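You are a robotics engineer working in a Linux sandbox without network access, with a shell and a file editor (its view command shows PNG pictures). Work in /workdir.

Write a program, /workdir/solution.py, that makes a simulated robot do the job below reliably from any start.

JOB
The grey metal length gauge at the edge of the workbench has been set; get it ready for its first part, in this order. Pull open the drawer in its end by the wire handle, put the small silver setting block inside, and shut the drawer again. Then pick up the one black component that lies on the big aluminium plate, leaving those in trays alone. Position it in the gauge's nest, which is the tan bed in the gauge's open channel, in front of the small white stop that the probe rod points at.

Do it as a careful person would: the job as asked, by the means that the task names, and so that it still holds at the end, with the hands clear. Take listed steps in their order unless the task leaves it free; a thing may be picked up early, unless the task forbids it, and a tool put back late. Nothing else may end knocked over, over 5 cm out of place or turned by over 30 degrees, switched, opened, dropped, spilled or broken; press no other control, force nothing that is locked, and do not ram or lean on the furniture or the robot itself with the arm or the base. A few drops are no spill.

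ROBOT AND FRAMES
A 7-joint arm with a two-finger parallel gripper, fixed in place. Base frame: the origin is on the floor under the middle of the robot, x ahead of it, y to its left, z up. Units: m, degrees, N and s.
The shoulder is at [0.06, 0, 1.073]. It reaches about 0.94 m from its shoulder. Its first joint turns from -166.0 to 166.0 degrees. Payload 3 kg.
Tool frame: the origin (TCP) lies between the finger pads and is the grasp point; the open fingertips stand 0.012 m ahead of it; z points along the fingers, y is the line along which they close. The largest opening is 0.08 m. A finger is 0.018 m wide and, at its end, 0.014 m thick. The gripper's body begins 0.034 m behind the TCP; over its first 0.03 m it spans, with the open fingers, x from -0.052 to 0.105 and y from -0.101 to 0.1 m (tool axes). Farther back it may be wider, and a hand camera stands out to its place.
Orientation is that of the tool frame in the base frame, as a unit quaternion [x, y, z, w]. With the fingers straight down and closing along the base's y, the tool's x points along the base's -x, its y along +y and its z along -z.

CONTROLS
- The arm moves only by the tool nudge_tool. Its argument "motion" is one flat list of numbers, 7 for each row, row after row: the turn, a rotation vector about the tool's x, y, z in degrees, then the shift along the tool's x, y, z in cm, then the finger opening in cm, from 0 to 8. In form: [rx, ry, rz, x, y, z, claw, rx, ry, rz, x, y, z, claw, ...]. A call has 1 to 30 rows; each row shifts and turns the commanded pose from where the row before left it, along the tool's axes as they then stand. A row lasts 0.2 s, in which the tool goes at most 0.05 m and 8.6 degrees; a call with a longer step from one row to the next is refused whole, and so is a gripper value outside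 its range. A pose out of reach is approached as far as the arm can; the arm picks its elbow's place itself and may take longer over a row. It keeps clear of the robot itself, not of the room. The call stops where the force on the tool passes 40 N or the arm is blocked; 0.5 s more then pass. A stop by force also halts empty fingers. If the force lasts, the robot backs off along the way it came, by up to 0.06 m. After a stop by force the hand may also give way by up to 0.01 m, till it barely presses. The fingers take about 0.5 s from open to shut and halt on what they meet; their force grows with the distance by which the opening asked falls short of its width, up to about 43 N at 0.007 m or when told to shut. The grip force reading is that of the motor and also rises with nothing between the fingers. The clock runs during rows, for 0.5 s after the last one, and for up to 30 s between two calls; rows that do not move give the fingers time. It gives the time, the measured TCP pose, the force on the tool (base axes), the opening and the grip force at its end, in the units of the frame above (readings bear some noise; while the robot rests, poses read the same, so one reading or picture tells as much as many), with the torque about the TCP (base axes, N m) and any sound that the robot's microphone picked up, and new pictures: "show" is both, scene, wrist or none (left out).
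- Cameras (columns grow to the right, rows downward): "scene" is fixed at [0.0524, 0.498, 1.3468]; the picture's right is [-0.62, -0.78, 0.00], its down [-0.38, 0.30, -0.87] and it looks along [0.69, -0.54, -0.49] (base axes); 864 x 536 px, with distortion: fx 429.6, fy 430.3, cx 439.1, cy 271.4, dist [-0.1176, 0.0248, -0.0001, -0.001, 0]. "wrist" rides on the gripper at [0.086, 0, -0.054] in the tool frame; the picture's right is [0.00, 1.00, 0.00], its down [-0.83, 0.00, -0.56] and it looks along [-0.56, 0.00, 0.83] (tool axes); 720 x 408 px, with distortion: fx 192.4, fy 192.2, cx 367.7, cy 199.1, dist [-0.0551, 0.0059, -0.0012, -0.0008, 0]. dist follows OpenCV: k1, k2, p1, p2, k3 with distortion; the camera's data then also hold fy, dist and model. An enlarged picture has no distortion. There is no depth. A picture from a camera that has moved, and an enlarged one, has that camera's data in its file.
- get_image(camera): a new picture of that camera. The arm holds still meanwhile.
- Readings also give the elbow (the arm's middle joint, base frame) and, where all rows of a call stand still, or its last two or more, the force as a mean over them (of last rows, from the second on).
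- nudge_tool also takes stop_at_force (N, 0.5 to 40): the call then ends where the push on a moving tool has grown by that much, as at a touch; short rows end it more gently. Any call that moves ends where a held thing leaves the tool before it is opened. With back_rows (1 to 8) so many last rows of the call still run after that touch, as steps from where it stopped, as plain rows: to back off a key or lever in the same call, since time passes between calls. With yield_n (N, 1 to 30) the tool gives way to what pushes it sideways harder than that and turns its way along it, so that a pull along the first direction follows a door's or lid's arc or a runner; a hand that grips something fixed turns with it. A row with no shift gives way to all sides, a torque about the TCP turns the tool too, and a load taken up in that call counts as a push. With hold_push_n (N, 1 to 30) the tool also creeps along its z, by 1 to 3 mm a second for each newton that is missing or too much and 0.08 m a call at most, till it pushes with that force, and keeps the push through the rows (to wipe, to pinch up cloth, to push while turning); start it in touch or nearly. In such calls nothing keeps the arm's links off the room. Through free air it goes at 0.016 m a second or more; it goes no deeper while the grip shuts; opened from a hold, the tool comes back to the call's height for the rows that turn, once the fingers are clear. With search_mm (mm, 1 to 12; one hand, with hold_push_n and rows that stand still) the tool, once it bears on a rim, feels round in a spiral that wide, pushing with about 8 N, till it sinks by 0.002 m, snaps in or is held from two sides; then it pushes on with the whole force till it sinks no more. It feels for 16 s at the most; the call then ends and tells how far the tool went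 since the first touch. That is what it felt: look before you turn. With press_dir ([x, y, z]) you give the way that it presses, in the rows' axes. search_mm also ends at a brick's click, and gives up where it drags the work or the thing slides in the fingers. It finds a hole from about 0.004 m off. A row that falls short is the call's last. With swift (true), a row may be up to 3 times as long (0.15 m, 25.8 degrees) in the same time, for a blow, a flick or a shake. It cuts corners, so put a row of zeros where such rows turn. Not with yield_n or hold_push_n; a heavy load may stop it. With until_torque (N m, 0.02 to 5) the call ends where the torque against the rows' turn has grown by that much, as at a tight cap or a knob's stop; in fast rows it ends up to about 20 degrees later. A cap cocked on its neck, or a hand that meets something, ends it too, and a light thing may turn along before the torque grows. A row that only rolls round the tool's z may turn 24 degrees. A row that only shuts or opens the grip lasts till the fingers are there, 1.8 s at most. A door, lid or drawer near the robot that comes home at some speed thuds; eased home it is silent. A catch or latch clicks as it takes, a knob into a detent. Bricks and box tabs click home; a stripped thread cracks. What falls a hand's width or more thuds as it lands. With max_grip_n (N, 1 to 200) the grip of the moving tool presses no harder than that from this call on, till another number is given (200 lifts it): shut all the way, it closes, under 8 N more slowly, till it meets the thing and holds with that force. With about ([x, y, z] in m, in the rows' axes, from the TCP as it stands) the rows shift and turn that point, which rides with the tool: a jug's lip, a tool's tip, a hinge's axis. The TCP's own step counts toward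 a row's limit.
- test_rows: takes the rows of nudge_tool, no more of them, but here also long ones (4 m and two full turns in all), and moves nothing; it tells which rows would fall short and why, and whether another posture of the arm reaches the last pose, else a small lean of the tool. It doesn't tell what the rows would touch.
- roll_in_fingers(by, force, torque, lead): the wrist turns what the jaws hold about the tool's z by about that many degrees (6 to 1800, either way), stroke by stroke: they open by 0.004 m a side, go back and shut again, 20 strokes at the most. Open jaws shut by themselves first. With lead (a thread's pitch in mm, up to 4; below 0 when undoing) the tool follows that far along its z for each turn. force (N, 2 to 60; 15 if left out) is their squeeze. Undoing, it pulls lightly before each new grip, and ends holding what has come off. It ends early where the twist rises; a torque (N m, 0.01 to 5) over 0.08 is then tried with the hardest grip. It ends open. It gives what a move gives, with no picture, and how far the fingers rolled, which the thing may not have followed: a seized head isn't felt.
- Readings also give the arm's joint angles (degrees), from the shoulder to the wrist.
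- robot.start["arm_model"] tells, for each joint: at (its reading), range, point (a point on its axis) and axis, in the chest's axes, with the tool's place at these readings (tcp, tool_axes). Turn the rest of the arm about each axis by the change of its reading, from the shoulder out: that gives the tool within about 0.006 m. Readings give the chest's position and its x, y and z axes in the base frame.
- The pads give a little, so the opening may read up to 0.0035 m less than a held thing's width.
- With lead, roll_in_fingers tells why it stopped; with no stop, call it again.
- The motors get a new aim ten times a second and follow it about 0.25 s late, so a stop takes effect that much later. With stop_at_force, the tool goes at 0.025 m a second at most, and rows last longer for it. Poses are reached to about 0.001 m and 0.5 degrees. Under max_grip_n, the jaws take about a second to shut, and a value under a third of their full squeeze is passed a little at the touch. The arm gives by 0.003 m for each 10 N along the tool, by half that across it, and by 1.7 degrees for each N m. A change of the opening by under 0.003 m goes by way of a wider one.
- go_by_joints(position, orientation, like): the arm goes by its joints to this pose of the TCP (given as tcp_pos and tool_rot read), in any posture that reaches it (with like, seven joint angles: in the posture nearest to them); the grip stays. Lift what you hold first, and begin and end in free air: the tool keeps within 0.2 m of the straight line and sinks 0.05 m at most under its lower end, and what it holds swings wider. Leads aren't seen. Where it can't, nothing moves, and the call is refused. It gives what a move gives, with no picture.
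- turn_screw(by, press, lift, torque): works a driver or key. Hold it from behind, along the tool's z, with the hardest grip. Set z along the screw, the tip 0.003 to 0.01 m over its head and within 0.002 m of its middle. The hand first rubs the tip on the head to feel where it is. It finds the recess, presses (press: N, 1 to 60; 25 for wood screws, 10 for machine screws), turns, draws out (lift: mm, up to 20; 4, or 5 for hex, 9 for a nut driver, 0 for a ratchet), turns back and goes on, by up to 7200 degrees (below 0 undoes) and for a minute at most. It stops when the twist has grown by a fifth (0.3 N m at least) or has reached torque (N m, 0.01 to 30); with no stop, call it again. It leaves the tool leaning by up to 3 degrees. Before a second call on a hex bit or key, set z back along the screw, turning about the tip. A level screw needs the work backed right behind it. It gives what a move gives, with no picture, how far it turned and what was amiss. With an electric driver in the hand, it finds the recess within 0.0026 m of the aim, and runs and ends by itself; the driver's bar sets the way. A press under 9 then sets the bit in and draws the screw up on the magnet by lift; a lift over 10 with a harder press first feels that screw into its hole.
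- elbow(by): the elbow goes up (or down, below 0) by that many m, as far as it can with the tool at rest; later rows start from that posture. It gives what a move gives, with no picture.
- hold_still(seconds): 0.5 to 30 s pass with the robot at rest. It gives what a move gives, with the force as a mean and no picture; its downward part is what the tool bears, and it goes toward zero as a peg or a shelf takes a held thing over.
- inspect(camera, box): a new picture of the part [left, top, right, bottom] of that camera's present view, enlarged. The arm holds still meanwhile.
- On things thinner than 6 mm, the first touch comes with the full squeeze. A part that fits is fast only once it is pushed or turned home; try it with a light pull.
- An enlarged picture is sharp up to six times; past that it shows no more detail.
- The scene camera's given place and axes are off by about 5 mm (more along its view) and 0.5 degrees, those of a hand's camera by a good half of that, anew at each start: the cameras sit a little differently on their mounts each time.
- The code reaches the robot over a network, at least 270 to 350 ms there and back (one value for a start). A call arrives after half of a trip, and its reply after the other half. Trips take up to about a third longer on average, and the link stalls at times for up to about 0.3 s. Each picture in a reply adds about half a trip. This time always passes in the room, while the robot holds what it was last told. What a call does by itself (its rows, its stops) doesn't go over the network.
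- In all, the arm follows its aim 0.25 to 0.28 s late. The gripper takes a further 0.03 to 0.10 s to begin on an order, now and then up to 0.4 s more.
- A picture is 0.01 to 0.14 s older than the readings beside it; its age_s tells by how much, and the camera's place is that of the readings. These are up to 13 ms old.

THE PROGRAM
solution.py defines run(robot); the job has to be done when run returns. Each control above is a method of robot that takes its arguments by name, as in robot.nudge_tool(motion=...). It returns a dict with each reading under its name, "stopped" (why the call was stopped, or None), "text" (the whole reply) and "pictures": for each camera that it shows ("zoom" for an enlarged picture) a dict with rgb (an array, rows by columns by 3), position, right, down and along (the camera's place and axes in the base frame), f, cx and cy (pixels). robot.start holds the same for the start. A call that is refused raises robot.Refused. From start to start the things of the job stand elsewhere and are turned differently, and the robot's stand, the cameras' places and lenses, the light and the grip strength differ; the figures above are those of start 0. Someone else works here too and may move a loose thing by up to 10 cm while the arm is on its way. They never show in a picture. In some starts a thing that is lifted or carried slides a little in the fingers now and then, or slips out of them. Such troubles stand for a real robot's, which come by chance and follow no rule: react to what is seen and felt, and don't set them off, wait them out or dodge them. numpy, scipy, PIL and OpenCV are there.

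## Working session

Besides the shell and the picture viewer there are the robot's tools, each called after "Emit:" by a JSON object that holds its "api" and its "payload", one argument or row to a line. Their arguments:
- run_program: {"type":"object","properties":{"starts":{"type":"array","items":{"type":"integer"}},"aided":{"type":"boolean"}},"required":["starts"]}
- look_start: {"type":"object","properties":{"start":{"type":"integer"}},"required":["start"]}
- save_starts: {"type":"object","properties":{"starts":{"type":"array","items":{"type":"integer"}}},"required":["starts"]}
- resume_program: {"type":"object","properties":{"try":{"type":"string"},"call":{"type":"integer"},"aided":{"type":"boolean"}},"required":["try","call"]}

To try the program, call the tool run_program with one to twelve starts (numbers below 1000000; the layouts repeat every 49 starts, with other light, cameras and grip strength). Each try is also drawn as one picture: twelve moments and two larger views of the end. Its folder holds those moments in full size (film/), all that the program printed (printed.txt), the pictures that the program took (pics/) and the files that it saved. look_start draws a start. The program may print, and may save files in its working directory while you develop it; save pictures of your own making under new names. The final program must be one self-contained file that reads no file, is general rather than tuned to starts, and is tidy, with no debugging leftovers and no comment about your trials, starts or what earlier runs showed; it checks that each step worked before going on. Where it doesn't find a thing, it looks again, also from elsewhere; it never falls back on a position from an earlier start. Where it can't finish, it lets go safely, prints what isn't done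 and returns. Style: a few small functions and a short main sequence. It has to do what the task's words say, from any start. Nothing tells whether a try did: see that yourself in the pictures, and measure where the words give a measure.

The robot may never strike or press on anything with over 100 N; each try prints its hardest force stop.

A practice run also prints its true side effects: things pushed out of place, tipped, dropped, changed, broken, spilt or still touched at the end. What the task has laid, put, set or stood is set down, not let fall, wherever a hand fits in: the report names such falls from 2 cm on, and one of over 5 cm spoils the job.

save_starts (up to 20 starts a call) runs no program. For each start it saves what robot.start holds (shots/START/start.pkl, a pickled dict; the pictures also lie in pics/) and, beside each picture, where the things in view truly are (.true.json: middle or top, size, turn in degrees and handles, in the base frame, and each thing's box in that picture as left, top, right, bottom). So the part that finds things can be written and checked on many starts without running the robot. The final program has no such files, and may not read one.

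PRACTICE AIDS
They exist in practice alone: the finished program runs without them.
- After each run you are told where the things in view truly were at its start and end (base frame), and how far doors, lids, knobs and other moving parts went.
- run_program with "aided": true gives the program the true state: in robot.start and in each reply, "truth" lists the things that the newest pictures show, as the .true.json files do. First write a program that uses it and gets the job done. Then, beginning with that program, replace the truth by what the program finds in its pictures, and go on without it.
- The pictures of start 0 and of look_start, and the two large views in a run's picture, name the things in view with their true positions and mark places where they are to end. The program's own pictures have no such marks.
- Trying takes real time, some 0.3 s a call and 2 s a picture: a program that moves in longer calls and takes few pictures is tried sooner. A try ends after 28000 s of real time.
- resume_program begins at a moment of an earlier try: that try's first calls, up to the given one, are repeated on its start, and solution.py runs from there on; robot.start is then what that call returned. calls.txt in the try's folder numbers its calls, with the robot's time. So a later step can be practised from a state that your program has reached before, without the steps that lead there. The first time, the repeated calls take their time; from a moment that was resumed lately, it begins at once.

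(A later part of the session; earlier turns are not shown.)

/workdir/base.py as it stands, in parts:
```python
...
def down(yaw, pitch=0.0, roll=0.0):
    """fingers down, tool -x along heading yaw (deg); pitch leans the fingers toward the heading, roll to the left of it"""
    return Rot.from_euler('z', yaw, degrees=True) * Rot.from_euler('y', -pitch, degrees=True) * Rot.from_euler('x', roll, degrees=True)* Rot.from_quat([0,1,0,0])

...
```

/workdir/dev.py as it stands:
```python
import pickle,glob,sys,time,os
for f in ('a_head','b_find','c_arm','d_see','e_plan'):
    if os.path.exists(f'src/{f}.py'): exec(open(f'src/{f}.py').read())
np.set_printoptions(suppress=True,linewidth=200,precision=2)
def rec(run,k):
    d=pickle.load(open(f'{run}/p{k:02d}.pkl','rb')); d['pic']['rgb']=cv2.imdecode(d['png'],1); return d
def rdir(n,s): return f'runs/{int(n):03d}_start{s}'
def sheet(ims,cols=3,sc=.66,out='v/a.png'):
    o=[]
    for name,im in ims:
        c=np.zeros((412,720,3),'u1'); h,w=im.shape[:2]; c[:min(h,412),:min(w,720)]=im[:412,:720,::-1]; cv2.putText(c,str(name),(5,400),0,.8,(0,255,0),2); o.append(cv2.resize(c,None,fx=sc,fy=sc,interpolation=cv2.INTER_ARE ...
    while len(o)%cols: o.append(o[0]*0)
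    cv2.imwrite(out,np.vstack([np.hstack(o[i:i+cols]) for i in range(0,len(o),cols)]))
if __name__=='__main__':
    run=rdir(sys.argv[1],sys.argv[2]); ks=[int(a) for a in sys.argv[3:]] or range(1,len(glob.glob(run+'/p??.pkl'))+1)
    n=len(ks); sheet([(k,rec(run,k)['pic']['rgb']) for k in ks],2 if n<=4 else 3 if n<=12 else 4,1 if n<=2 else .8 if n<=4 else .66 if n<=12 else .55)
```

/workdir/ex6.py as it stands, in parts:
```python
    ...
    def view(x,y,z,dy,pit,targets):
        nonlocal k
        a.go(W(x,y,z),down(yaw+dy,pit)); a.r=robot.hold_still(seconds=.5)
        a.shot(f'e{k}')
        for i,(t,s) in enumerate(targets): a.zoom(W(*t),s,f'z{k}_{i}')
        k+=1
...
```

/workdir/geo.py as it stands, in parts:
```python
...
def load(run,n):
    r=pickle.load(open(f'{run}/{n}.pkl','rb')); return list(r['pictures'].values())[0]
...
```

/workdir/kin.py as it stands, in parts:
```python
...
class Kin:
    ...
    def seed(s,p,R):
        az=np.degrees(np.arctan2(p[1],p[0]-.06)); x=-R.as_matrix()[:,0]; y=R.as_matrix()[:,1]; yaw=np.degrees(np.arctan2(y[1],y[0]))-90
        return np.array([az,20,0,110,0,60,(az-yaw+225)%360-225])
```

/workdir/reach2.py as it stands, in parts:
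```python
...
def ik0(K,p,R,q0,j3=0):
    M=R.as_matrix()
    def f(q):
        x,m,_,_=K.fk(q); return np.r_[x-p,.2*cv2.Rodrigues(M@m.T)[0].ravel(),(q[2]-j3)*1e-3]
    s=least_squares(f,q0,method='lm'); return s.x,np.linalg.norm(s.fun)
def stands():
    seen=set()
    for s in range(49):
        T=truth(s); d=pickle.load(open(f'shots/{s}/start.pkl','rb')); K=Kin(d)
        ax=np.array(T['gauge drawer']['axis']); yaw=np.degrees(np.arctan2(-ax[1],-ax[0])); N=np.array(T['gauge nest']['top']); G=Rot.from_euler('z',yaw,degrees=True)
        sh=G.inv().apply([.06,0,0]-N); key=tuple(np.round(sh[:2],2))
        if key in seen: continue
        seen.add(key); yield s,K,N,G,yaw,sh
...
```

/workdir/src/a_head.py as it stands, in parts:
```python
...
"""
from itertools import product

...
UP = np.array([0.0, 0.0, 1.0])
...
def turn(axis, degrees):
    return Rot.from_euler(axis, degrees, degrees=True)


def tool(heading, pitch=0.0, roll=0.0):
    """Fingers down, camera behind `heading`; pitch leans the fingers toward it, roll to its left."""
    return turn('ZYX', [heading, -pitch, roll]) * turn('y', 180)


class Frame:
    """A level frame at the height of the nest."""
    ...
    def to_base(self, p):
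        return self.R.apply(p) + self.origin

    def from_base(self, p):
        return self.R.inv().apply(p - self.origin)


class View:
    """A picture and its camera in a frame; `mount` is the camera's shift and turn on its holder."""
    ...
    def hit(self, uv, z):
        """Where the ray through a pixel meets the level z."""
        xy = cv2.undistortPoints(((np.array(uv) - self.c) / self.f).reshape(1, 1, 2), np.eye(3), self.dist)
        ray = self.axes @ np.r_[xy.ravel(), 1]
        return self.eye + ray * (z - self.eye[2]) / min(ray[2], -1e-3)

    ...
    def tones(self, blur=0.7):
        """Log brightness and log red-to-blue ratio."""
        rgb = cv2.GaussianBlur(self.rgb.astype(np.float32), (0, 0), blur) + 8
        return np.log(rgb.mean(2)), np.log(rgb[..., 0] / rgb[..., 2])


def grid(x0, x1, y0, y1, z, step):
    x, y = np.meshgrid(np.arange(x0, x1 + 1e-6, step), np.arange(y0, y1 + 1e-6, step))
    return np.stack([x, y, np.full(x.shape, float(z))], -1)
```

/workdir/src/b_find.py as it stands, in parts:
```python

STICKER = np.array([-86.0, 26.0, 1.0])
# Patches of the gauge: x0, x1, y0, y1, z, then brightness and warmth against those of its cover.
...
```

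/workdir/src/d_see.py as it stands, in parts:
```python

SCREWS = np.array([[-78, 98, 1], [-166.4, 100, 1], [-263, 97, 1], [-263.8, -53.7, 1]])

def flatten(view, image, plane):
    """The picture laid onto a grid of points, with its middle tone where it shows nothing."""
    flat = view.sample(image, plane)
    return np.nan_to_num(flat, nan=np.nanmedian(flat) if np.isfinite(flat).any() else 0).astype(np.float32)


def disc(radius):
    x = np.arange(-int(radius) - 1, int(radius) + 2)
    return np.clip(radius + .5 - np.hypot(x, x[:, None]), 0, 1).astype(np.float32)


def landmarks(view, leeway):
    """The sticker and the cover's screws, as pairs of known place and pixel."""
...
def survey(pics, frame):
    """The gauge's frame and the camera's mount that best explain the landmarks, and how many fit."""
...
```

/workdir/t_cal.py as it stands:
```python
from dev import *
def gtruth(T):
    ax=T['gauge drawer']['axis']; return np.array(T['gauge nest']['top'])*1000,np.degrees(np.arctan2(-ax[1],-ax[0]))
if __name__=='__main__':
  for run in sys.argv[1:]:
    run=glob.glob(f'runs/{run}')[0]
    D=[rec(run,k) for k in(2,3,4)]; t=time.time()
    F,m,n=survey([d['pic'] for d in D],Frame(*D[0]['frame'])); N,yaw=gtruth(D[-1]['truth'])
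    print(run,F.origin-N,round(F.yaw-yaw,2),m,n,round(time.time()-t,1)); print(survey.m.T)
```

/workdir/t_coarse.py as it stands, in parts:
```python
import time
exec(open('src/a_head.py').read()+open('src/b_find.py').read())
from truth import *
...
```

```bash
cd /workdir && cat > t_ba.py <<'EOF'
from t_cal import *
runs=sorted(glob.glob('runs/01[34]_*')); S=[]
marks=np.r_[[STICKER],SCREWS]
for run in runs:
    D=[rec(run,k) for k in(2,3,4)]; pics=[d['pic'] for d in D]
    F,m,n=survey(pics,Frame(*D[0]['frame'])); N,yaw=gtruth(D[-1]['truth'])
    print(run,turn('z',-yaw).apply(F.origin-N),round(F.yaw-yaw,2),m,n)
    obs=[(i,int(np.argmin(np.linalg.norm(marks-mk,axis=1))),uv) for i,p in enumerate(pics) for mk,uv in landmarks(View(p,F,m),2.5)]
    S.append((pics,Frame(*N[:2],yaw),m,obs))
def res(x,split=False):
    M=x[:15].reshape(5,3); out=[]; lab=[]
    for k,(pics,F,m,obs) in enumerate(S):
        m=x[15+6*k:21+6*k]; V=[View(p,F,m) for p in pics]
        out+=[(V[i].hit(uv,M[j,2])-M[j])[:2] for i,j,uv in obs]; lab+=[(i,j) for i,j,_ in obs]
    if split: return np.array(out),np.array(lab)
    mm=x[15:].reshape(-1,6)
    return np.r_[np.ravel(out),(mm[:,:3]/10).ravel(),mm[:,3:].ravel()]
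x=least_squares(res,np.r_[marks.ravel(),np.ravel([s[2] for s in S])],loss='cauchy',f_scale=.3,max_nfev=25).x
print(x[:15].reshape(5,3)); print(x[15:].reshape(-1,6))
r,lab=res(x,True)
for i in range(3):
    for j in range(5):
        q=r[(lab==(i,j)).all(1)]; print(i,j,len(q),np.median(q,0),q.std(0))
EOF
time python3 t_ba.py
```

```text
runs/013_start10 [-0.22  1.18  0.  ] 0.1 [ 0.17  1.81  0.18 -0.13  0.04 -0.  ] 13
runs/013_start16 [-1.02 -0.72  0.  ] -0.19 [-2.06 -0.3  -4.29 -0.32 -0.13 -0.07] 12
runs/014_start11 [-0.02 -0.1   0.  ] -0.27 [ 3.64 -1.14  4.22 -0.09 -0.12 -0.12] 13
runs/014_start12 [-0.38 -0.5   0.  ] 359.94 [ 0.77  2.49 -2.01 -0.14  0.02 -0.02] 11
runs/014_start15 [-0.23 -1.82  0.  ] -0.26 [ 1.55 -0.31 -1.33 -0.24  0.09  0.04] 14
runs/014_start22 [-0.78 -1.2   0.  ] -0.2 [ 0.9  -0.27  4.05 -0.36  0.21  0.11] 14
runs/014_start33 [-0.97 -1.9   0.  ] -0.34 [ 1.89 -0.07  5.24 -0.06  0.01 -0.02] 13
runs/014_start40 [ 0.01 -0.55  0.  ] 0.03 [0.5  0.25 3.21 0.01 0.24 0.07] 13
runs/014_start44 [-0.17  0.06  0.  ] -0.05 [ 0.01 -2.83 -2.85 -0.14 -0.04 -0.  ] 13
runs/014_start7 [-1.05  0.29  0.  ] -0.06 [ 1.84  1.86 -2.43  0.07  0.04 -0.08] 14
[[ -84.99   25.39   -0.05]
 [ -77.2    97.99   -0.46]
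 [-166.7   100.43   -0.35]
 [-264.39   97.43    0.35]
 [-265.2   -54.16   -0.61]]
[[-3.01  2.07 -0.96  0.09  0.51  0.54]
 [-2.78 -0.02 -5.09 -0.21 -0.01  0.04]
 [ 2.18 -1.13  2.5   0.13  0.04 -0.09]
 [ 0.11  1.51 -3.46 -0.34  0.14  0.12]
 [ 0.79 -0.5  -2.98 -0.15  0.36 -0.11]
 [ 0.06 -0.04  2.61 -0.29  0.42  0.15]
 [ 2.18 -0.25  3.71 -0.07  0.01 -0.15]
 [ 1.24  0.04  1.84  0.04  0.13  0.08]
 [-1.81 -2.05 -3.82  0.18  0.23  0.26]
 [ 1.18  1.54 -3.02 -0.02  0.04  0.12]]
0 0 10 [-0.02  0.07] [0.46 0.8 ]
0 1 10 [ 0.   -0.06] [0.41 0.74]
0 2 10 [-0.06  0.28] [0.42 0.75]
0 3 10 [0.12 0.1 ] [0.37 0.8 ]
0 4 10 [-0.01  0.35] [0.52 1.38]
1 0 10 [ 0.06 -0.05] [0.4 0.2]
1 1 10 [-0.05 -0.01] [0.21 0.16]
1 2 10 [0.04 0.01] [0.26 0.59]
1 3 10 [0.07 0.08] [0.21 0.29]
1 4 10 [ 0.07 -0.02] [0.23 0.32]
2 0 10 [-0.04  0.01] [0.48 0.53]
2 1 10 [0.14 0.1 ] [0.48 0.51]
2 2 9 [-0.05 -0.08] [0.64 0.68]
2 3 10 [-0.07 -0.07] [0.6  0.91]
2 4 10 [-0.09 -0.13] [0.47 0.69]
real	0m12.410s
user	0m14.414s
sys	0m0.331s
```

```bash
cd /workdir && python3 -c "
from dev import *
R=sorted(glob.glob('runs/014_*'))
sheet([(r[9:]+' %d'%k,rec(r,k)['pic']['rgb']) for r in R for k in (3,5,6,7)],4,.5)"
```

```text
(no output)
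```

View /workdir/v/a.png

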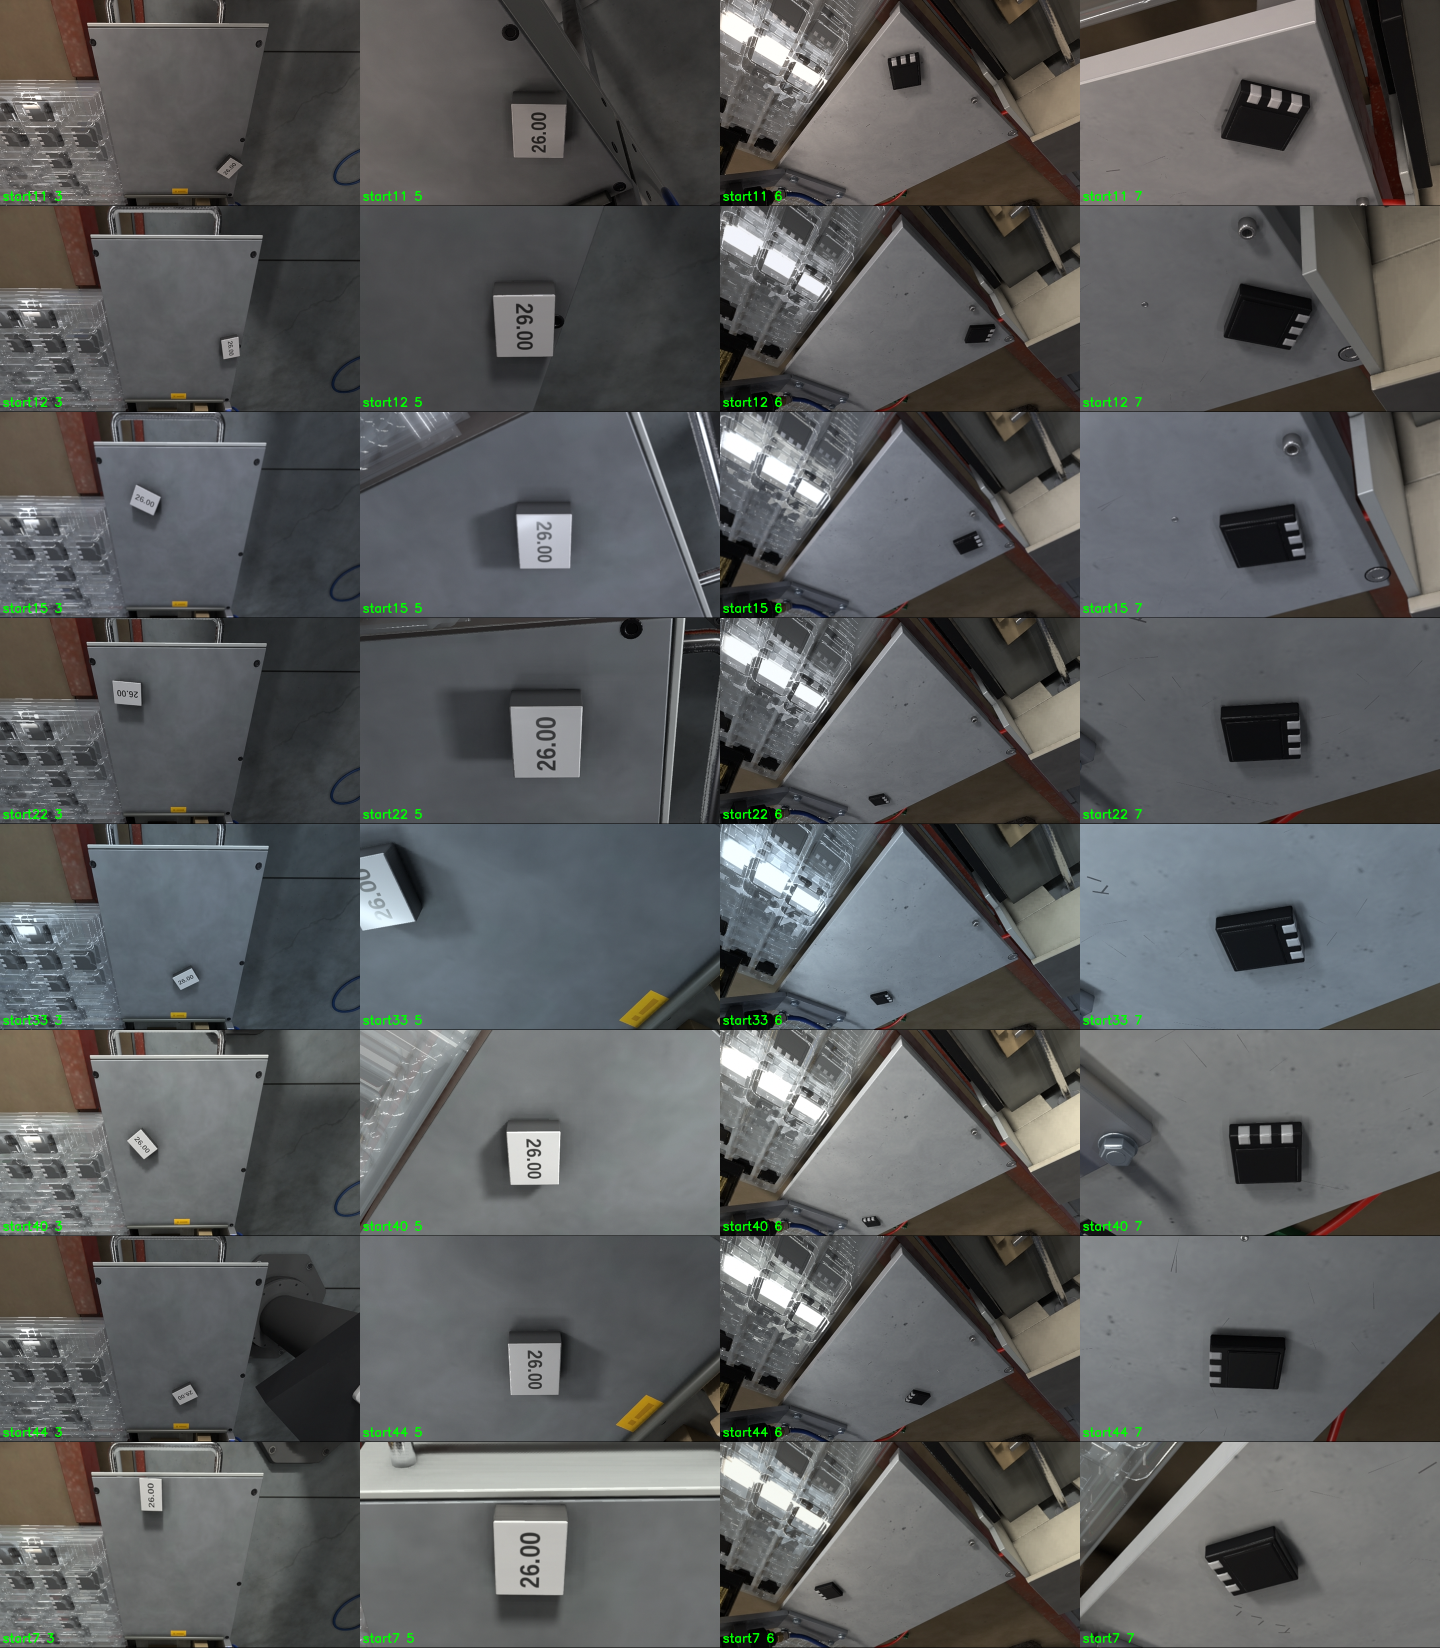

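```bash
cd /workdir && cat >> t_ba.py <<'EOF'
print('free frames')
def res(x,split=False):
    M=x[:15].reshape(5,3); out=[]; lab=[]; mm=x[15:].reshape(-1,9)
    for k,(pics,F,m,obs) in enumerate(S):
        m=mm[k,:6]; o=F.to_base([mm[k,6],mm[k,7],0]); V=[View(p,Frame(o[0],o[1],F.yaw+mm[k,8]),m) for p in pics]
        out+=[(V[i].hit(uv,M[j,2])-M[j])[:2] for i,j,uv in obs]; lab+=[(i,j) for i,j,_ in obs]
    if split: return np.array(out),np.array(lab)
    return np.r_[np.ravel(out),(mm[:,:3]/20).ravel(),mm[:,3:6].ravel()/2,(mm[:,6:8]/20).ravel(),mm[:,8]/3,M[:,2]*.03]
x=least_squares(res,np.r_[x[:15],np.c_[x[15:].reshape(-1,6),np.zeros((len(S),3))].ravel()],loss='soft_l1',f_scale=.2,max_nfev=40).x
print(x[:15].reshape(5,3)); print(x[15:].reshape(-1,9))
r,lab=res(x,True)
for i in range(3):
    for j in range(5):
        q=r[(lab==(i,j)).all(1)]; print(i,j,len(q),np.median(q,0),q.std(0))
EOF
python3 t_ba.py | sed -n '/free frames/,$p'; cat runs/014_start33/log.txt | head -9; python3 - <<'EOF'
from dev import *
for k in (2,3,4):
    d=rec('runs/014_start33',k); p=d['pic']; r=d['reply']; R=Rot.from_quat(r['tool_rot'])
    print(R.inv().apply(np.array(p['position'])-r['tcp_pos'])*1000, (R.inv().apply(p['along'])*1000),R.inv().apply(p['right'])*1000)
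EOF
```

```text
free frames
[[ -88.01   25.61    4.92]
 [ -80.76   95.8     4.82]
 [-167.07   98.23    4.47]
 [-261.63   95.22    4.89]
 [-262.36  -51.6     3.97]]
[[-0.49  1.81  2.07 -0.4   0.2   0.01  0.17  1.69  0.21]
 [-2.51  0.6  -1.54 -0.34 -0.02 -0.08 -0.43 -0.01 -0.  ]
 [ 3.6  -0.13  6.11 -0.13 -0.1  -0.19  0.59  0.52 -0.13]
 [-0.5   2.56  0.1  -0.4   0.28  0.08 -0.02  0.05  0.07]
 [ 0.78  1.37  0.99 -0.1   0.27  0.02  0.23 -1.32 -0.12]
 [-0.24  0.88  6.1  -0.36  0.47  0.17 -0.34 -0.73 -0.1 ]
 [ 1.15  1.16  7.42 -0.03  0.18 -0.07 -0.35 -1.13 -0.12]
 [-0.18  1.6   5.28  0.07  0.4   0.08  0.44 -0.03  0.14]
 [-0.74 -1.38 -0.43 -0.05  0.09  0.12  0.34  0.15 -0.04]
 [ 0.95  3.01 -0.01  0.11  0.22 -0.09 -0.64  0.84  0.12]]
0 0 10 [0.02 0.07] [0.11 0.15]
0 1 10 [-0.01 -0.03] [0.08 0.06]
0 2 10 [0.01 0.08] [0.1  0.22]
0 3 10 [0.14 0.01] [0.17 0.08]
0 4 10 [-0.    0.12] [0.14 0.17]
1 0 10 [0.12 0.01] [0.17 0.12]
1 1 10 [-0.16 -0.03] [0.12 0.15]
1 2 10 [ 0.02 -0.1 ] [0.22 0.55]
1 3 10 [-0.03 -0.01] [0.07 0.2 ]
1 4 10 [ 0.28 -0.05] [0.12 0.1 ]
2 0 10 [-0.1  -0.01] [0.11 0.05]
2 1 10 [0.17 0.07] [0.12 0.14]
2 2 9 [-0.01  0.09] [0.07 0.17]
2 3 10 [-0.13  0.03] [0.31 0.33]
2 4 10 [-0.12 -0.04] [0.14 0.13]
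  [1] nudge t2 [-175.4   24.2  219.7] [-45.3   0.1   0. ] F [ 0.2  0.6 -0.2] w80.1/0 [ 12  -9 -45 129  -8  58  14]  
  [2] pic 1 run
  [3] nudge t5 [-175.    32.1  158.8] [-89.9  -0.1  -0.1] F [-0.4  0.5 -0.4] w80.1/0 [  8  -4 -42 134  -3  48  58]  
  [4] pic 2 run
  [5] nudge t9 [-184.3   23.9  161.5] [ 0.2 -0.3  0.2] F [-0.2 -0.1  0.9] w80.1/0 [ 10  -5 -45 135  -4  49 -32]  
  [6] pic 3 run
  [7] nudge t13 [-174.9   19.4  160.7] [90.  -0.2 -0.2] F [0.8 0.4 0.6] w80.1/0 [  13   -3  -47  133   -3   48 -123]  
  [8] pic 4 run
  [9] nudge t18 [-148.1   36.3  124.7] [-60.    0.3   0. ] F [ 0.6 -0.4  0.1] w50.0/0 [ 13   5 -44 132   5  44  25]  
[ 85.78  -1.06 -54.88] [-562.77    2.97  826.6 ] [   5.69 1000.01    0.3 ]
[ 86.63   0.16 -54.48] [-563.46   -3.76  826.13] [  -2.5 1000.     2.7]
[ 86.45   0.95 -54.36] [-560.35   -1.95  828.33] [  -3.01 1000.01    0.36]
```

```bash
cd /workdir && sed -i 's/M\[:,2\]\*.03\]/(M[:,2]-1)*30]/' t_ba.py && python3 t_ba.py | sed -n '/free frames/,$p'
```

```text
free frames
[[ -86.69   25.63    1.  ]
 [ -79.4    96.76    1.  ]
 [-166.95   99.1     1.  ]
 [-262.76   96.19    1.  ]
 [-263.29  -52.42    1.  ]]
[[-0.46  0.65  2.2  -0.32  0.18  0.02  0.19  1.59  0.2 ]
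 [-2.4  -0.8  -1.43 -0.32 -0.06 -0.07 -0.45 -0.06 -0.01]
 [ 3.79 -1.65  6.28 -0.12 -0.14 -0.2   0.58  0.56 -0.14]
 [-0.14  1.29  0.2  -0.35  0.21  0.05  0.01 -0.01  0.06]
 [ 1.16 -0.18  1.04 -0.12  0.2  -0.02  0.23 -1.24 -0.12]
 [-0.04 -0.46  6.24 -0.32  0.43  0.15 -0.31 -0.69 -0.1 ]
 [ 1.4  -0.29  7.62 -0.01  0.12 -0.08 -0.37 -1.14 -0.13]
 [-0.02  0.33  5.46  0.12  0.35  0.08  0.41 -0.12  0.11]
 [-0.53 -2.8  -0.34 -0.03  0.04  0.11  0.29  0.19 -0.03]
 [ 1.2   1.69  0.04  0.15  0.18 -0.13 -0.6   0.95  0.13]]
0 0 10 [-0.03 -0.02] [0.12 0.16]
0 1 10 [-0.02 -0.07] [0.09 0.07]
0 2 10 [0.04 0.15] [0.08 0.22]
0 3 10 [ 0.06 -0.04] [0.15 0.08]
0 4 10 [0.07 0.49] [0.14 0.22]
1 0 10 [ 0.22 -0.01] [0.17 0.11]
1 1 10 [-0.15 -0.04] [0.13 0.15]
1 2 10 [-0.02 -0.1 ] [0.22 0.57]
1 3 10 [0.05 0.04] [0.07 0.19]
1 4 10 [ 0.1  -0.04] [0.1 0.1]
2 0 10 [-0.12  0.08] [0.11 0.07]
2 1 10 [0.18 0.19] [0.12 0.15]
2 2 9 [-0.01 -0.02] [0.06 0.17]
2 3 10 [-0.16  0.06] [0.31 0.35]
2 4 10 [-0.06 -0.28] [0.12 0.15]
```

```bash
cd /workdir && python3 - <<'EOF'
s=open('src/d_see.py').read()
s=s.replace("[[-78, 98, 1], [-166.4, 100, 1], [-263, 97, 1], [-263.8, -53.7, 1]]","[[-78.4, 97.3, 1], [-166.9, 99.7, 1], [-263.5, 96.8, 1], [-264.2, -53.2, 1]]")
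s+='''
Thing = namedtuple('Thing', 'name length width height dark')
Spot = namedtuple('Spot', 'foot yaw score')
BLOCK = Thing('setting block', 26, 20, 9, False)
COMPONENT = Thing('component', 26, 24, 5, True)


def best_outline(view, light, thing, area, step, yaws):
    """The place in an area (x0, x1, y0, y1, level) where the thing's four edges show best."""
    x0, x1, y0, y1, level = area
    rim = 20
    plane = grid(x0 - rim, x1 + rim, y0 - rim, y1 + rim, level, step)
    low, top = (flatten(view, light, plane + z * UP) for z in (0, thing.height))
    window, inner = grid(-rim, rim, -rim, rim, 0, step), (slice(int(rim / step), -int(rim / step)),) * 2
    best = Spot(None, 0, -1)
    for yaw in yaws:
        score = 0
        for side in range(4):
            out, along = turn('z', yaw + 90 * side).as_matrix().T[:2]
            depth, span = (thing.width, thing.length) if side % 2 else (thing.length, thing.width)
            u = (window @ out - depth / 2) / (.3 + .8 * step)
            kernel = u * np.exp(-u * u / 2) * (np.abs(window @ along) < span / 2 - 1)
            kernel = np.where(u > 0, kernel / kernel[u > 0].sum(), kernel / -kernel[u < 0].sum())
            flat = np.where((view.eye - plane) @ out > 0, low, top) if thing.dark else -top
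            score = score + np.sqrt(np.clip(cv2.filter2D(flat, -1, kernel)[inner], 0, 1)) / 4
        if score.max() > best.score:
            best = Spot(plane[inner].reshape(-1, 3)[score.argmax()], yaw, score.max())
    return best


def locate(view, thing, area):
    """Where the thing lies in the area, with the heading of its length; None if it isn't there."""
    light = view.tones()[0]
    foot, yaw, s0 = best_outline(view, light, thing, area, 1, np.arange(0, 180, 6))
    if thing is COMPONENT:
        tabs = grid(10, 11, -8, 8, thing.height + .5, 1).reshape(-1, 3)
        yaw = max(yaw + np.arange(0, 360, 90),
                  key=lambda a: flatten(view, light, foot + turn('z', a).apply(tabs)).mean())
    x, y, z = foot
    spot = best_outline(view, light, thing, (x - 3, x + 3, y - 3, y + 3, z), .25, yaw + np.arange(-8, 9))
    locate.s0 = s0
    return spot

'''
open('src/d_see.py','w').write(s)
s=open('src/a_head.py').read().replace("from itertools","from collections import namedtuple\nfrom itertools"); open('src/a_head.py','w').write(s)
s=open('src/b_find.py').read().replace("[-86.0, 26.0, 1.0]","[-86.0, 25.6, 1.0]"); open('src/b_find.py','w').write(s)
EOF
cat > t_loc.py <<'EOF'
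from t_cal import *
COVER=(-272,-88,-52,102,1); PLATE=(-35,145,-298,-72,33)
for run in sorted(glob.glob('runs/01[34]_*')):
    D=[rec(run,k) for k in range(2,9)]
    F,m,n=survey([d['pic'] for d in D[:3]],Frame(*D[0]['frame'])); N,yaw=gtruth(D[-1]['truth']); FT=Frame(*N[:2],yaw)
    print(run,n)
    for k,th,name,area in [(0,BLOCK,'setting block',COVER),(1,BLOCK,'setting block',COVER),(2,BLOCK,'setting block',COVER),(3,BLOCK,'setting block',COVER),(4,COMPONENT,'finished component',PLATE),(5,COMPONENT,'finished component',PLATE)]:
        d=D[k]; t0=time.time(); s=locate(View(d['pic'],F,m),th,area); t=d['truth'][name]; c=FT.from_base(1000*np.array(t['centre'])); a=t['yaw']-yaw+(90 if th.dark else 0)
        e=(s.foot-c)[:2]; da=(s.yaw-a+90)%180-90
        print(f'   {k} {e} {da:.0f} s {locate.s0:.2f} {s.score:.2f}', 'BAD' if abs(e).max()>2 or abs(da)>4 else '',end=' |')
    print(f'{time.time()-t0:.1f}')
EOF
python3 t_loc.py
```

```text
runs/013_start10 14
   0 [0.25 0.  ] 0 s 0.82 0.77  |   1 [-0.25 -0.25] 0 s 0.90 0.83  |   2 [-0.25 -0.5 ] 0 s 0.84 0.72  |   3 [-0.25 -0.25] 0 s 0.94 0.94  |   4 [252.    1.5] 35 s 0.80 0.61 BAD |   5 [  61. -167.] 82 s 0.00 0.00 BAD |0.7
runs/013_start16 15
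   0 [-0.5  0.5] 0 s 0.81 0.77  |   1 [-1.    0.25] 0 s 0.86 0.74  |   2 [-0.5  -0.25] 0 s 0.86 0.84  |   3 [ 67.25 -27.5 ] 33 s 0.42 0.35 BAD |   4 [ 187.25 -126.25] -83 s 0.74 0.53 BAD |   5 [  61. -167.] 82 s 0.00 0.00 BAD |0.7
runs/014_start11 14
   0 [-0.5  -0.25] 0 s 0.88 0.90  |   1 [-0.5 -0.5] -1 s 0.86 0.80  |   2 [-0.5  -0.75] 0 s 0.88 0.84  |   3 [0. 0.] -1 s 0.85 0.85  |   4 [0.75 0.25] -1 s 0.90 0.88  |   5 [1.25 0.  ] -1 s 0.97 0.93  |0.8
runs/014_start12 13
   0 [0.29 0.32] 1 s 0.91 0.90  |   1 [-0.46 -0.18] 0 s 0.93 0.83  |   2 [0.04 0.07] 0 s 0.95 0.85  |   3 [0.04 0.32] 1 s 0.97 0.98  |   4 [-0.24 -0.07] 1 s 0.79 0.64  |   5 [1.51 1.18] 1 s 0.85 0.80  |0.8
runs/014_start15 15
   0 [0.  0.5] 1 s 0.82 0.73  |   1 [-0.25  0.25] 1 s 0.90 0.81  |   2 [ 0.   -0.25] 1 s 0.85 0.80  |   3 [-0.25 -0.5 ] 0 s 0.88 0.88  |   4 [1. 1.] 5 s 0.77 0.59 BAD |   5 [1.25 0.75] 1 s 0.91 0.84  |0.8
runs/014_start22 15
   0 [0.  0.5] 0 s 0.85 0.80  |   1 [-0.25  0.25] 1 s 0.91 0.89  |   2 [-0.25  0.  ] 0 s 0.84 0.84  |   3 [-0.25 -0.25] 1 s 0.89 0.88  |   4 [0.25 0.75] 1 s 0.85 0.64  |   5 [1.5  0.25] 1 s 0.87 0.88  |0.8
runs/014_start33 15
   0 [-0.5  0. ] 0 s 0.87 0.84  |   1 [-0.5  0. ] 0 s 0.91 0.82  |   2 [-0.5 -0.5] 0 s 0.94 0.89  |   3 [0.  0.5] 1 s 0.72 0.66  |   4 [1.25 0.5 ] 1 s 0.87 0.67  |   5 [1.75 1.25] 2 s 0.89 0.83  |0.8
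runs/014_start40 15
   0 [-0.25  0.25] 0 s 0.87 0.82  |   1 [-0.5  0. ] 0 s 0.94 0.88  |   2 [-0.5  -0.25] 1 s 0.88 0.87  |   3 [-1.  0.] 1 s 0.93 0.92  |   4 [-0.75 -0.5 ] 1 s 0.77 0.59  |   5 [ 0.25 -1.25] 1 s 0.95 0.97  |0.8
runs/014_start44 15
   0 [-0.25  0.3 ] 0 s 0.88 0.85  |   1 [-0.25  0.05] 0 s 0.93 0.82  |   2 [-0.25 -0.2 ] 0 s 0.96 0.91  |   3 [-0.25  0.55] 0 s 0.86 0.87  |   4 [-0.96 -1.17] 0 s 0.87 0.71  |   5 [-0.21 -1.42] -1 s 0.95 0.97  |0.8
runs/014_start7 15
   0 [0.   0.25] 1 s 0.87 0.79  |   1 [-0.25  0.  ] 1 s 0.86 0.80  |   2 [-0.5  -0.25] 1 s 0.89 0.84  |   3 [-0.5  0. ] 0 s 0.89 0.89  |   4 [-0.    1.25] -78 s 0.85 0.57 BAD |   5 [0.5  2.25] -89 s 0.93 0.70 BAD |0.8
```

```bash
cd /workdir && cat > t_rect.py <<'EOF'
from t_cal import *
ims=[]
for run in sorted(glob.glob('runs/014_*')):
    D=[rec(run,k) for k in range(2,9)]
    F,m,n=survey([d['pic'] for d in D[:3]],Frame(*D[0]['frame'])); N,yaw=gtruth(D[-1]['truth']); FT=Frame(*N[:2],yaw)
    for k in(4,5):
        d=D[k]; t=d['truth']['finished component']; c=FT.from_base(1000*np.array(t['centre'])); a=t['yaw']-yaw+90
        V=View(d['pic'],F,m); g=grid(-22,22,-22,22,3,.125); P=c+turn('z',a).apply(g.reshape(-1,3)).reshape(g.shape)
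        im=np.clip(flatten(V,V.rgb.mean(2),P)*1.6,0,255).astype('u1'); im=cv2.cvtColor(im,cv2.COLOR_GRAY2BGR)
        cv2.rectangle(im,(176-104,176-96),(176+104,176+96),(0,0,255),1); ims.append(im)
cv2.imwrite('v/a.png',np.vstack([np.hstack(ims[i:i+4]) for i in range(0,16,4)]))
EOF
python3 t_rect.py
```

```text
(no output)
```

View /workdir/v/a.png

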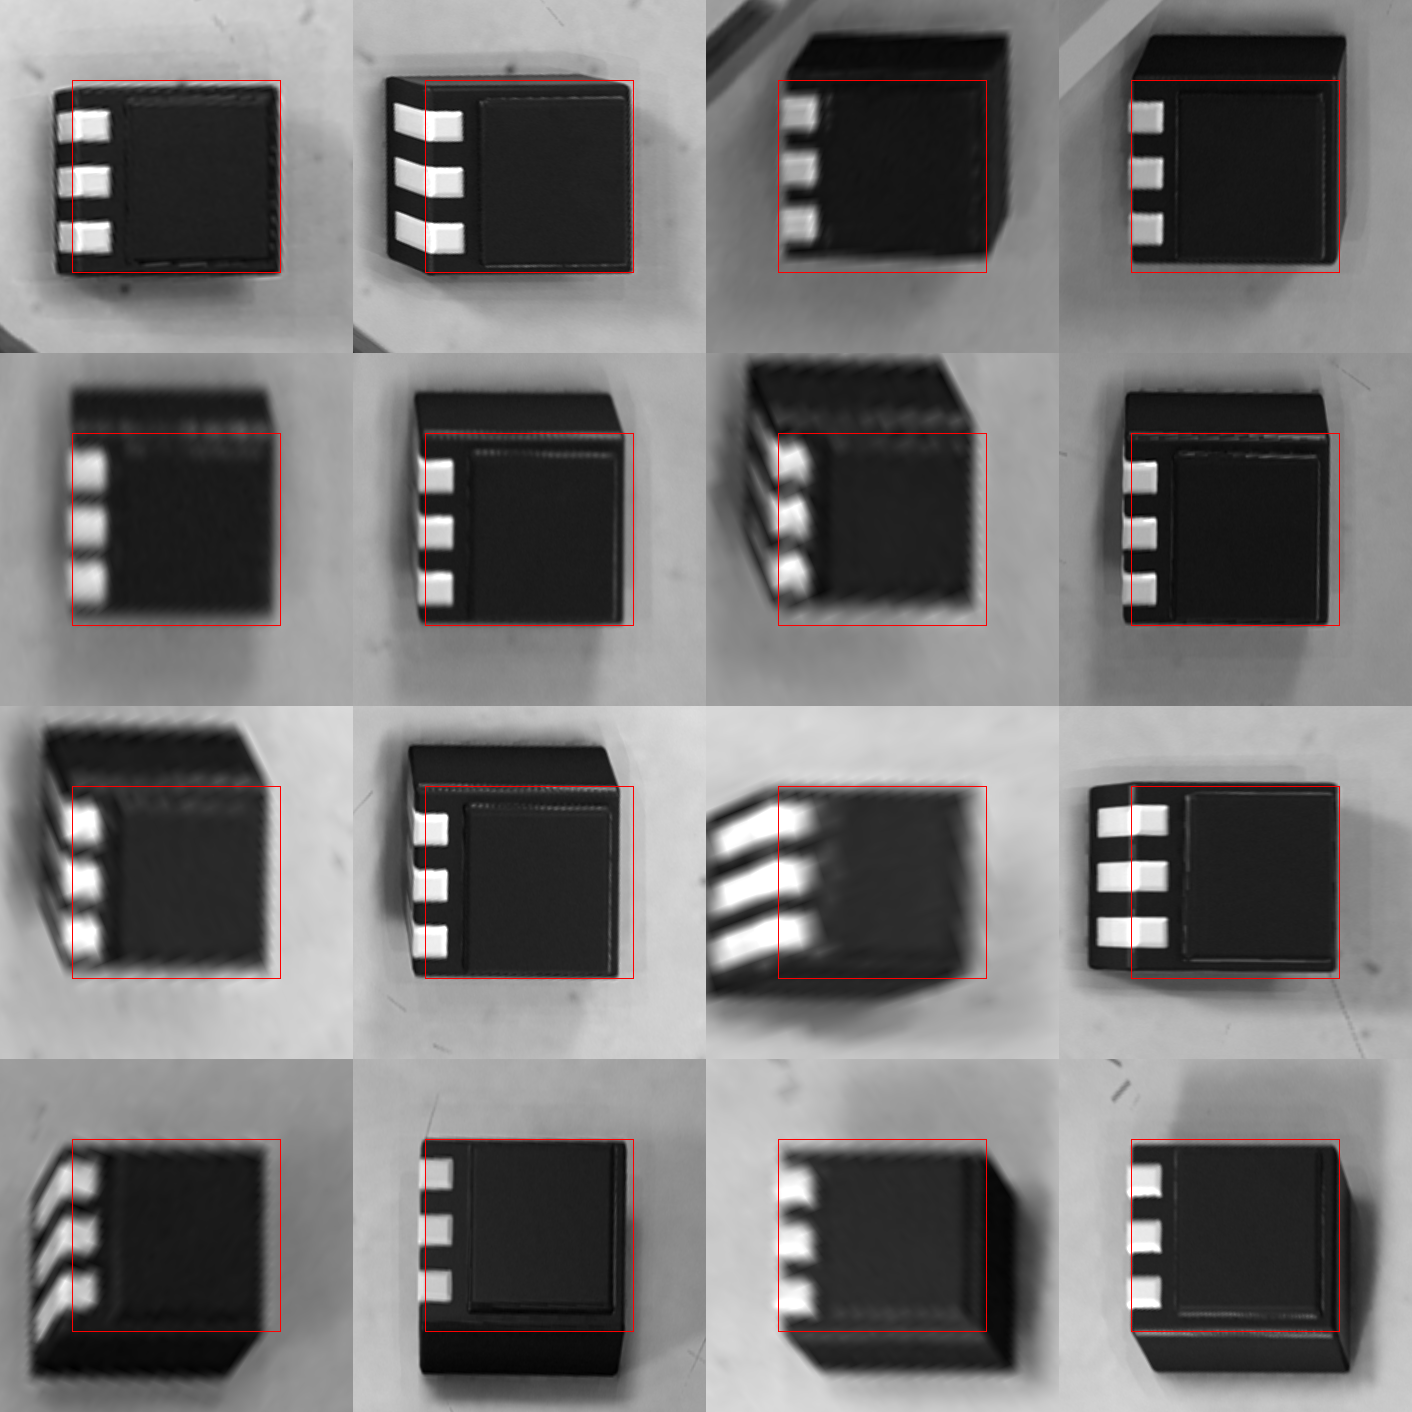

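```bash
cd /workdir && python3 - <<'EOF'
s=open('src/d_see.py').read()
s=s.replace("Thing('component', 26, 24, 5, True)","Thing('component', 25.5, 23.5, 6, True)")
s=s.replace("""    window, inner =""","""    if thing.dark:
        low, top = (cv2.morphologyEx(f, cv2.MORPH_OPEN, np.uint8(disc(3.2 / step) > .5)) for f in (low, top))
    window, inner =""")
s=s.replace("""        tabs = grid(10, 11, -8, 8, thing.height + .5, 1).reshape(-1, 3)
        yaw = max(yaw + np.arange(0, 360, 90),
                  key=lambda a: flatten(view, light, foot + turn('z', a).apply(tabs)).mean())
""","""        end = grid(9.5, 11.5, -8.5, 8.5, thing.height, .5).reshape(-1, 3)
        tabs = np.cos(end[:, 1] / 7 * 2 * np.pi)
        yaw = max(yaw + np.arange(0, 360, 90),
                  key=lambda a: flatten(view, light, foot + turn('z', a).apply(end)) @ (tabs - tabs.mean()))
""")
open('src/d_see.py','w').write(s)
EOF
python3 t_loc.py | grep -v ^runs | cut -d'|' -f5-
```

```text
   4 [251.25   1.75] 35 s 0.81 0.58 BAD |   5 [  61. -167.] 82 s 0.00 0.00 BAD |0.7
   4 [ 192.   -124.75] 89 s 0.73 0.52 BAD |   5 [  61. -167.] 82 s 0.00 0.00 BAD |0.7
   4 [0.5  0.25] -1 s 0.99 0.90  |   5 [0.5  0.25] -1 s 0.99 0.87  |0.8
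   4 [-0.49  0.43] -2 s 0.88 0.65  |   5 [0.01 0.43] -1 s 0.98 0.80  |0.7
   4 [0.25 0.5 ] 2 s 0.80 0.61  |   5 [0.75 1.  ] 3 s 0.95 0.82  |0.7
   4 [-0.25  1.5 ] 1 s 0.80 0.59  |   5 [1.   0.75] 1 s 0.97 0.88  |0.7
   4 [0.75 1.25] 1 s 0.84 0.62  |   5 [1.25 1.5 ] 2 s 0.94 0.86  |0.7
   4 [-1.    0.25] 1 s 0.76 0.55  |   5 [-0.   -0.75] 0 s 0.98 0.92  |0.7
   4 [-1.46 -0.67] 0 s 0.89 0.65  |   5 [-0.71 -0.92] -1 s 1.00 0.94  |0.7
   4 [-0.5  0. ] -3 s 0.85 0.61  |   5 [-0.    0.25] 0 s 0.98 0.84  |0.7
```

```bash
cd /workdir && python3 - <<'EOF'
from dev import *
for a,b in((35,30),(30,30),(35,20)):
    R=tool(-90,0,a)*turn('y',b); print((R*turn('y',180)).as_euler('ZYX',degrees=True)*[1,-1,1], R.as_matrix().T)
print(tool(-109.3,-24.2,39).as_matrix().T)
d=pickle.load(open('shots/0/start.pkl','rb')); P=np.array(d['arm_model']['point'])*1000
print(np.linalg.norm(P[3]-P[1]),np.linalg.norm(P[4]-P[3]),np.linalg.norm(P[2]-P[1]))
import numpy as np
print({(tuple(np.round(pickle.load(open(f'shots/{s}/start.pkl','rb'))['chest position'],2)),tuple(np.round(pickle.load(open(f'shots/{s}/start.pkl','rb'))['arm_model']['point'][1],2))) for s in range(49)})
EOF
cat ex5.py | head -40
```

```text
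[-71.68 -24.18  38.96] [[-0.29  0.87  0.41]
 [ 0.82  0.    0.57]
 [ 0.5   0.5  -0.71]]
[-73.9  -25.66  33.69] [[-0.25  0.87  0.43]
 [ 0.87  0.    0.5 ]
 [ 0.43  0.5  -0.75]]
[-78.21 -16.27  36.69] [[-0.2   0.94  0.28]
 [ 0.82  0.    0.57]
 [ 0.54  0.34 -0.77]]
[[ 0.3   0.86  0.41]
 [ 0.65 -0.5   0.57]
 [ 0.7   0.09 -0.71]]
326.62363662172396 392.81891502319485 315.9867244046813
{((np.float64(0.0), np.float64(0.0), np.float64(1.07)), (np.float64(0.06), np.float64(0.0), np.float64(0.0)))}
def run(robot):
    a=Arm(robot)
    N,yaw=gauge_truth(robot.start['truth'])
    G=Rot.from_euler('z',yaw,degrees=True)
    W=lambda x,y,z: N+G.apply([x,y,z])
    a.go(W(-.2,0.03,.2),down(yaw-90))
    a.go(W(-.25,0.06,.03),claw=0.02)
    a.go(W(-.25,0.06,.0),step=.002,stop_at_force=3,tag='touch'); print('tcp over cover',a.p[2]-.833)
    a.go(W(-.25,0.06,.08))
    R=down(yaw-90,0,30); z=R.apply([0,0,1]); H=W(-.300,.012,-.017)-z*.005
    a.go(H-z*.08,R,claw=0.012)
    a.go(H-z*.02); a.go(a.cp+(H-z*.02-a.p))
    a.zoom(H,.08,'z0')
    a.go(a.cp+z*.02,step=.005,stop_at_force=6)
    a.zoom(H,.08,'z1')
    a.go(claw=0); a.zoom(H,.08,'z2')
    for i in range(7):
        a.go(a.cp+G.apply([-.0207,0,0]),step=.01)
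    print([t['now'] for t in a.r['truth'] if t['name']=='gauge drawer'])
    a.go(claw=0.012)
    a.go(a.cp-z*.04)
    a.go(W(-.33,.024,.10),down(yaw-90),claw=.08); a.shot('e0'); a.zoom(W(-.35,.024,-.03),.17,'z3')
    a.go(W(-.28,.024,.10),down(yaw)); a.shot('e1'); a.zoom(W(-.35,.024,-.03),.17,'z4')
    a.go(W(-.34,.024,.06),down(yaw)); a.shot('e2'); a.zoom(W(-.35,.024,-.03),.17,'z5')
```

```bash
cd /workdir && cat > reach3.py <<'EOF'
from reach2 import *
for s,K,N,G,yaw,sh in stands():
    if s not in(0,16,18,26,32,40,44,30,21): continue
    print(s,np.round(sh[:2],2))
    for roll,phi in((35,30),(45,30),(45,40)):
        R=down(yaw-90,0,roll)*Rot.from_euler('y',phi,degrees=True); out=f'  {roll} {phi}'
        q=None
        for x,back in((-.3,.1),(-.3,0),(-.43,0),(-.43,.1)):
            p=N+G.apply([x,.012,-.013])+[0,0,back]
            if q is None: q=K.seed(p,R); q[4]=70; q[5]=40; q[6]-=70
            q,e=ik0(K,p,R,q)
            ends=[p+R.apply([0,y,z]) for y in(-.1,.1) for z in(-.04,-.12)]
            out+=f' | {np.round(q).astype(int)}'+('!' if e>1e-3 else '')
        print(out,f'rh {min(np.linalg.norm(x[:2]-[.06,0]) for x in ends):.2f}')
EOF
python3 reach3.py
```

```text
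0 [-0.69  0.26]
  35 30 | [-45   4   0 142  61  54 -11] | [-43  19   0 139  70  48 -24] | [-58  11   0 152  62  51 -33] | [-60  -7   0 155  52  60 -18] rh 0.31
  45 30 | [-47   4   0 144  71  57 -24] | [-46  20   0 139  79  53 -38] | [-62  13   0 152  68  57 -46] | [-64  -6   0 156  59  64 -31] rh 0.31
  45 40 | [-50  10   0 138  64  68 -22] | [-49  25   0 134  69  63 -33] | [-64  18   0 146  58  65 -41] | [-66   1   0 150  52  73 -29] rh 0.32
16 [-0.7   0.09]
  35 30 | [ 69  -8   0 157  79  41  -9] | [ 69  12   0 152  96  40 -30] | [ 57   0   0 170  91  44 -40] | [ 54 -30   0 177  67  49  -9] rh 0.19
  45 30 | [ 67  -8   0 159  92  45 -26] | [ 66  13   0 153 105  47 -46] | [ 51   3   0 170  96  51 -54] | [ 50 -29   0 179  77  53 -25] rh 0.19
  45 40 | [ 61  -3   0 155  82  56 -24] | [ 61  16   0 150  92  56 -40] | [ 46   7   0 166  82  58 -49] | [ 44 -20   0 173  69  64 -27] rh 0.21
18 [-0.56  0.21]
  35 30 | [-12 -14   0 162  54  58 -17] | [ -9   8   0 158  68  49 -35] | [-33   2   0 166  49  52 -42] | [-37 -22   0 169  37  69 -26] rh 0.22
  45 30 | [-15 -12   0 163  62  62 -30] | [-13  10   0 158  73  55 -48] | [-38   6   0 164  52  58 -54] | [-41 -18   0 168  42  73 -38] rh 0.22
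  45 40 | [-18  -5   0 157  55  71 -30] | [-16  15   0 152  62  63 -43] | [-38  11   0 159  43  65 -49] | [-41 -10   0 162  37  79 -37] rh 0.23
21 [-0.74  0.36]
  35 30 | [-49  18   0 121  55  60  -6] | [-48  31   0 119  60  54 -15] | [-60  23   0 132  55  56 -25] | [-62   9   0 135  49  63 -15] rh 0.42
  45 30 | [-51  19   0 123  64  61 -19] | [-50  32   0 120  70  57 -28] | [-63  24   0 133  63  60 -37] | [-64  10   0 136  57  66 -26] rh 0.42
  45 40 | [-53  24   0 116  59  73 -16] | [-53  36   0 113  62  68 -24] | [-65  29   0 126  54  70 -33] | [-66  15   0 129  51  77 -24] rh 0.43
26 [-0.51  0.26]
  35 30 | [-24 -10   0 157  46  64 -22] | [-22  10   0 154  56  52 -36] | [-44   7   0 158  37  56 -42] | [-47 -13   0 160  30  72 -31] rh 0.27
  45 30 | [-28  -8   0 157  52  68 -33] | [-26  12   0 154  61  58 -48] | [-49  11   0 156  41  62 -52] | [-51  -9   0 158  35  76 -42] rh 0.27
  45 40 | [-29  -1   0 151  46  76 -32] | [-27  17   0 148  51  66 -43] | [-48  15   0 150  33  69 -48] | [-49  -2   0 152  30  83 -40] rh 0.28
30 [-0.66  0.16]
  35 30 | [  9  -9   0 157  68  49 -12] | [ 10  11   0 152  83  44 -31] | [ -7   2   0 167  72  47 -39] | [-11 -25   0 172  54  58 -16] rh 0.21
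  45 30 | [  6  -8   0 159  79  52 -26] | [  7  12   0 153  91  51 -45] | [-13   5   0 167  77  54 -53] | [-16 -23   0 173  61  62 -30] rh 0.22
  45 40 | [  2  -2   0 154  70  63 -25] | [  3  16   0 149  79  59 -40] | [-16  10   0 162  65  61 -48] | [-18 -14   0 167  55  71 -31] rh 0.22
32 [-0.65  0.14]
  35 30 | [ 56 -11   0 160  70  48 -12] | [ 57   9   0 155  86  44 -32] | [ 39   0   0 170  74  47 -41] | [ 34 -29   0 176  54  59 -15] rh 0.19
  45 30 | [ 53 -11   0 162  80  51 -27] | [ 53  11   0 156  94  50 -47] | [ 33   3   0 170  78  53 -54] | [ 30 -27   0 177  61  63 -29] rh 0.20
  45 40 | [ 48  -5   0 157  72  62 -25] | [ 49  15   0 152  81  58 -42] | [ 30   8   0 165  66  60 -49] | [ 27 -18   0 170  55  71 -30] rh 0.20
40 [-0.6   0.19]
  35 30 | [ 42 -12   0 161  60  54 -15] | [ 44   9   0 156  74  47 -34] | [ 23   2   0 167  58  50 -41] | [ 18 -24   0 171  44  65 -22] rh 0.21
  45 30 | [ 39 -11   0 162  69  58 -29] | [ 40  11   0 156  81  53 -47] | [ 17   5   0 166  62  56 -53] | [ 13 -20   0 170  50  69 -35] rh 0.22
  45 40 | [ 35  -4   0 156  61  68 -28] | [ 37  15   0 151  69  61 -42] | [ 16  10   0 160  52  63 -48] | [ 13 -12   0 164  44  76 -34] rh 0.22
44 [-0.14  0.41]
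  35 30 | [ 18  18   0 118  12  87 -42] | [ 18  30   0 118  13  76 -45] | [  7  39   0 101   5  85 -50] | [  7  29   0 100   5  95 -49] rh 0.48
  45 30 | [ 15  22   0 114  17  94 -49] | [ 16  34   0 113  17  84 -52] | [  5  44   0  94   9  94 -56] | [  5  34   0  94   9 103 -55] rh 0.48
  45 40 | [ 18  27   0 108  11 102 -48] | [ 18  38   0 107  11  92 -50] | [  8  48   0  87   3 102 -55] | [  8  39   0  88   3 110 -55] rh 0.49
```

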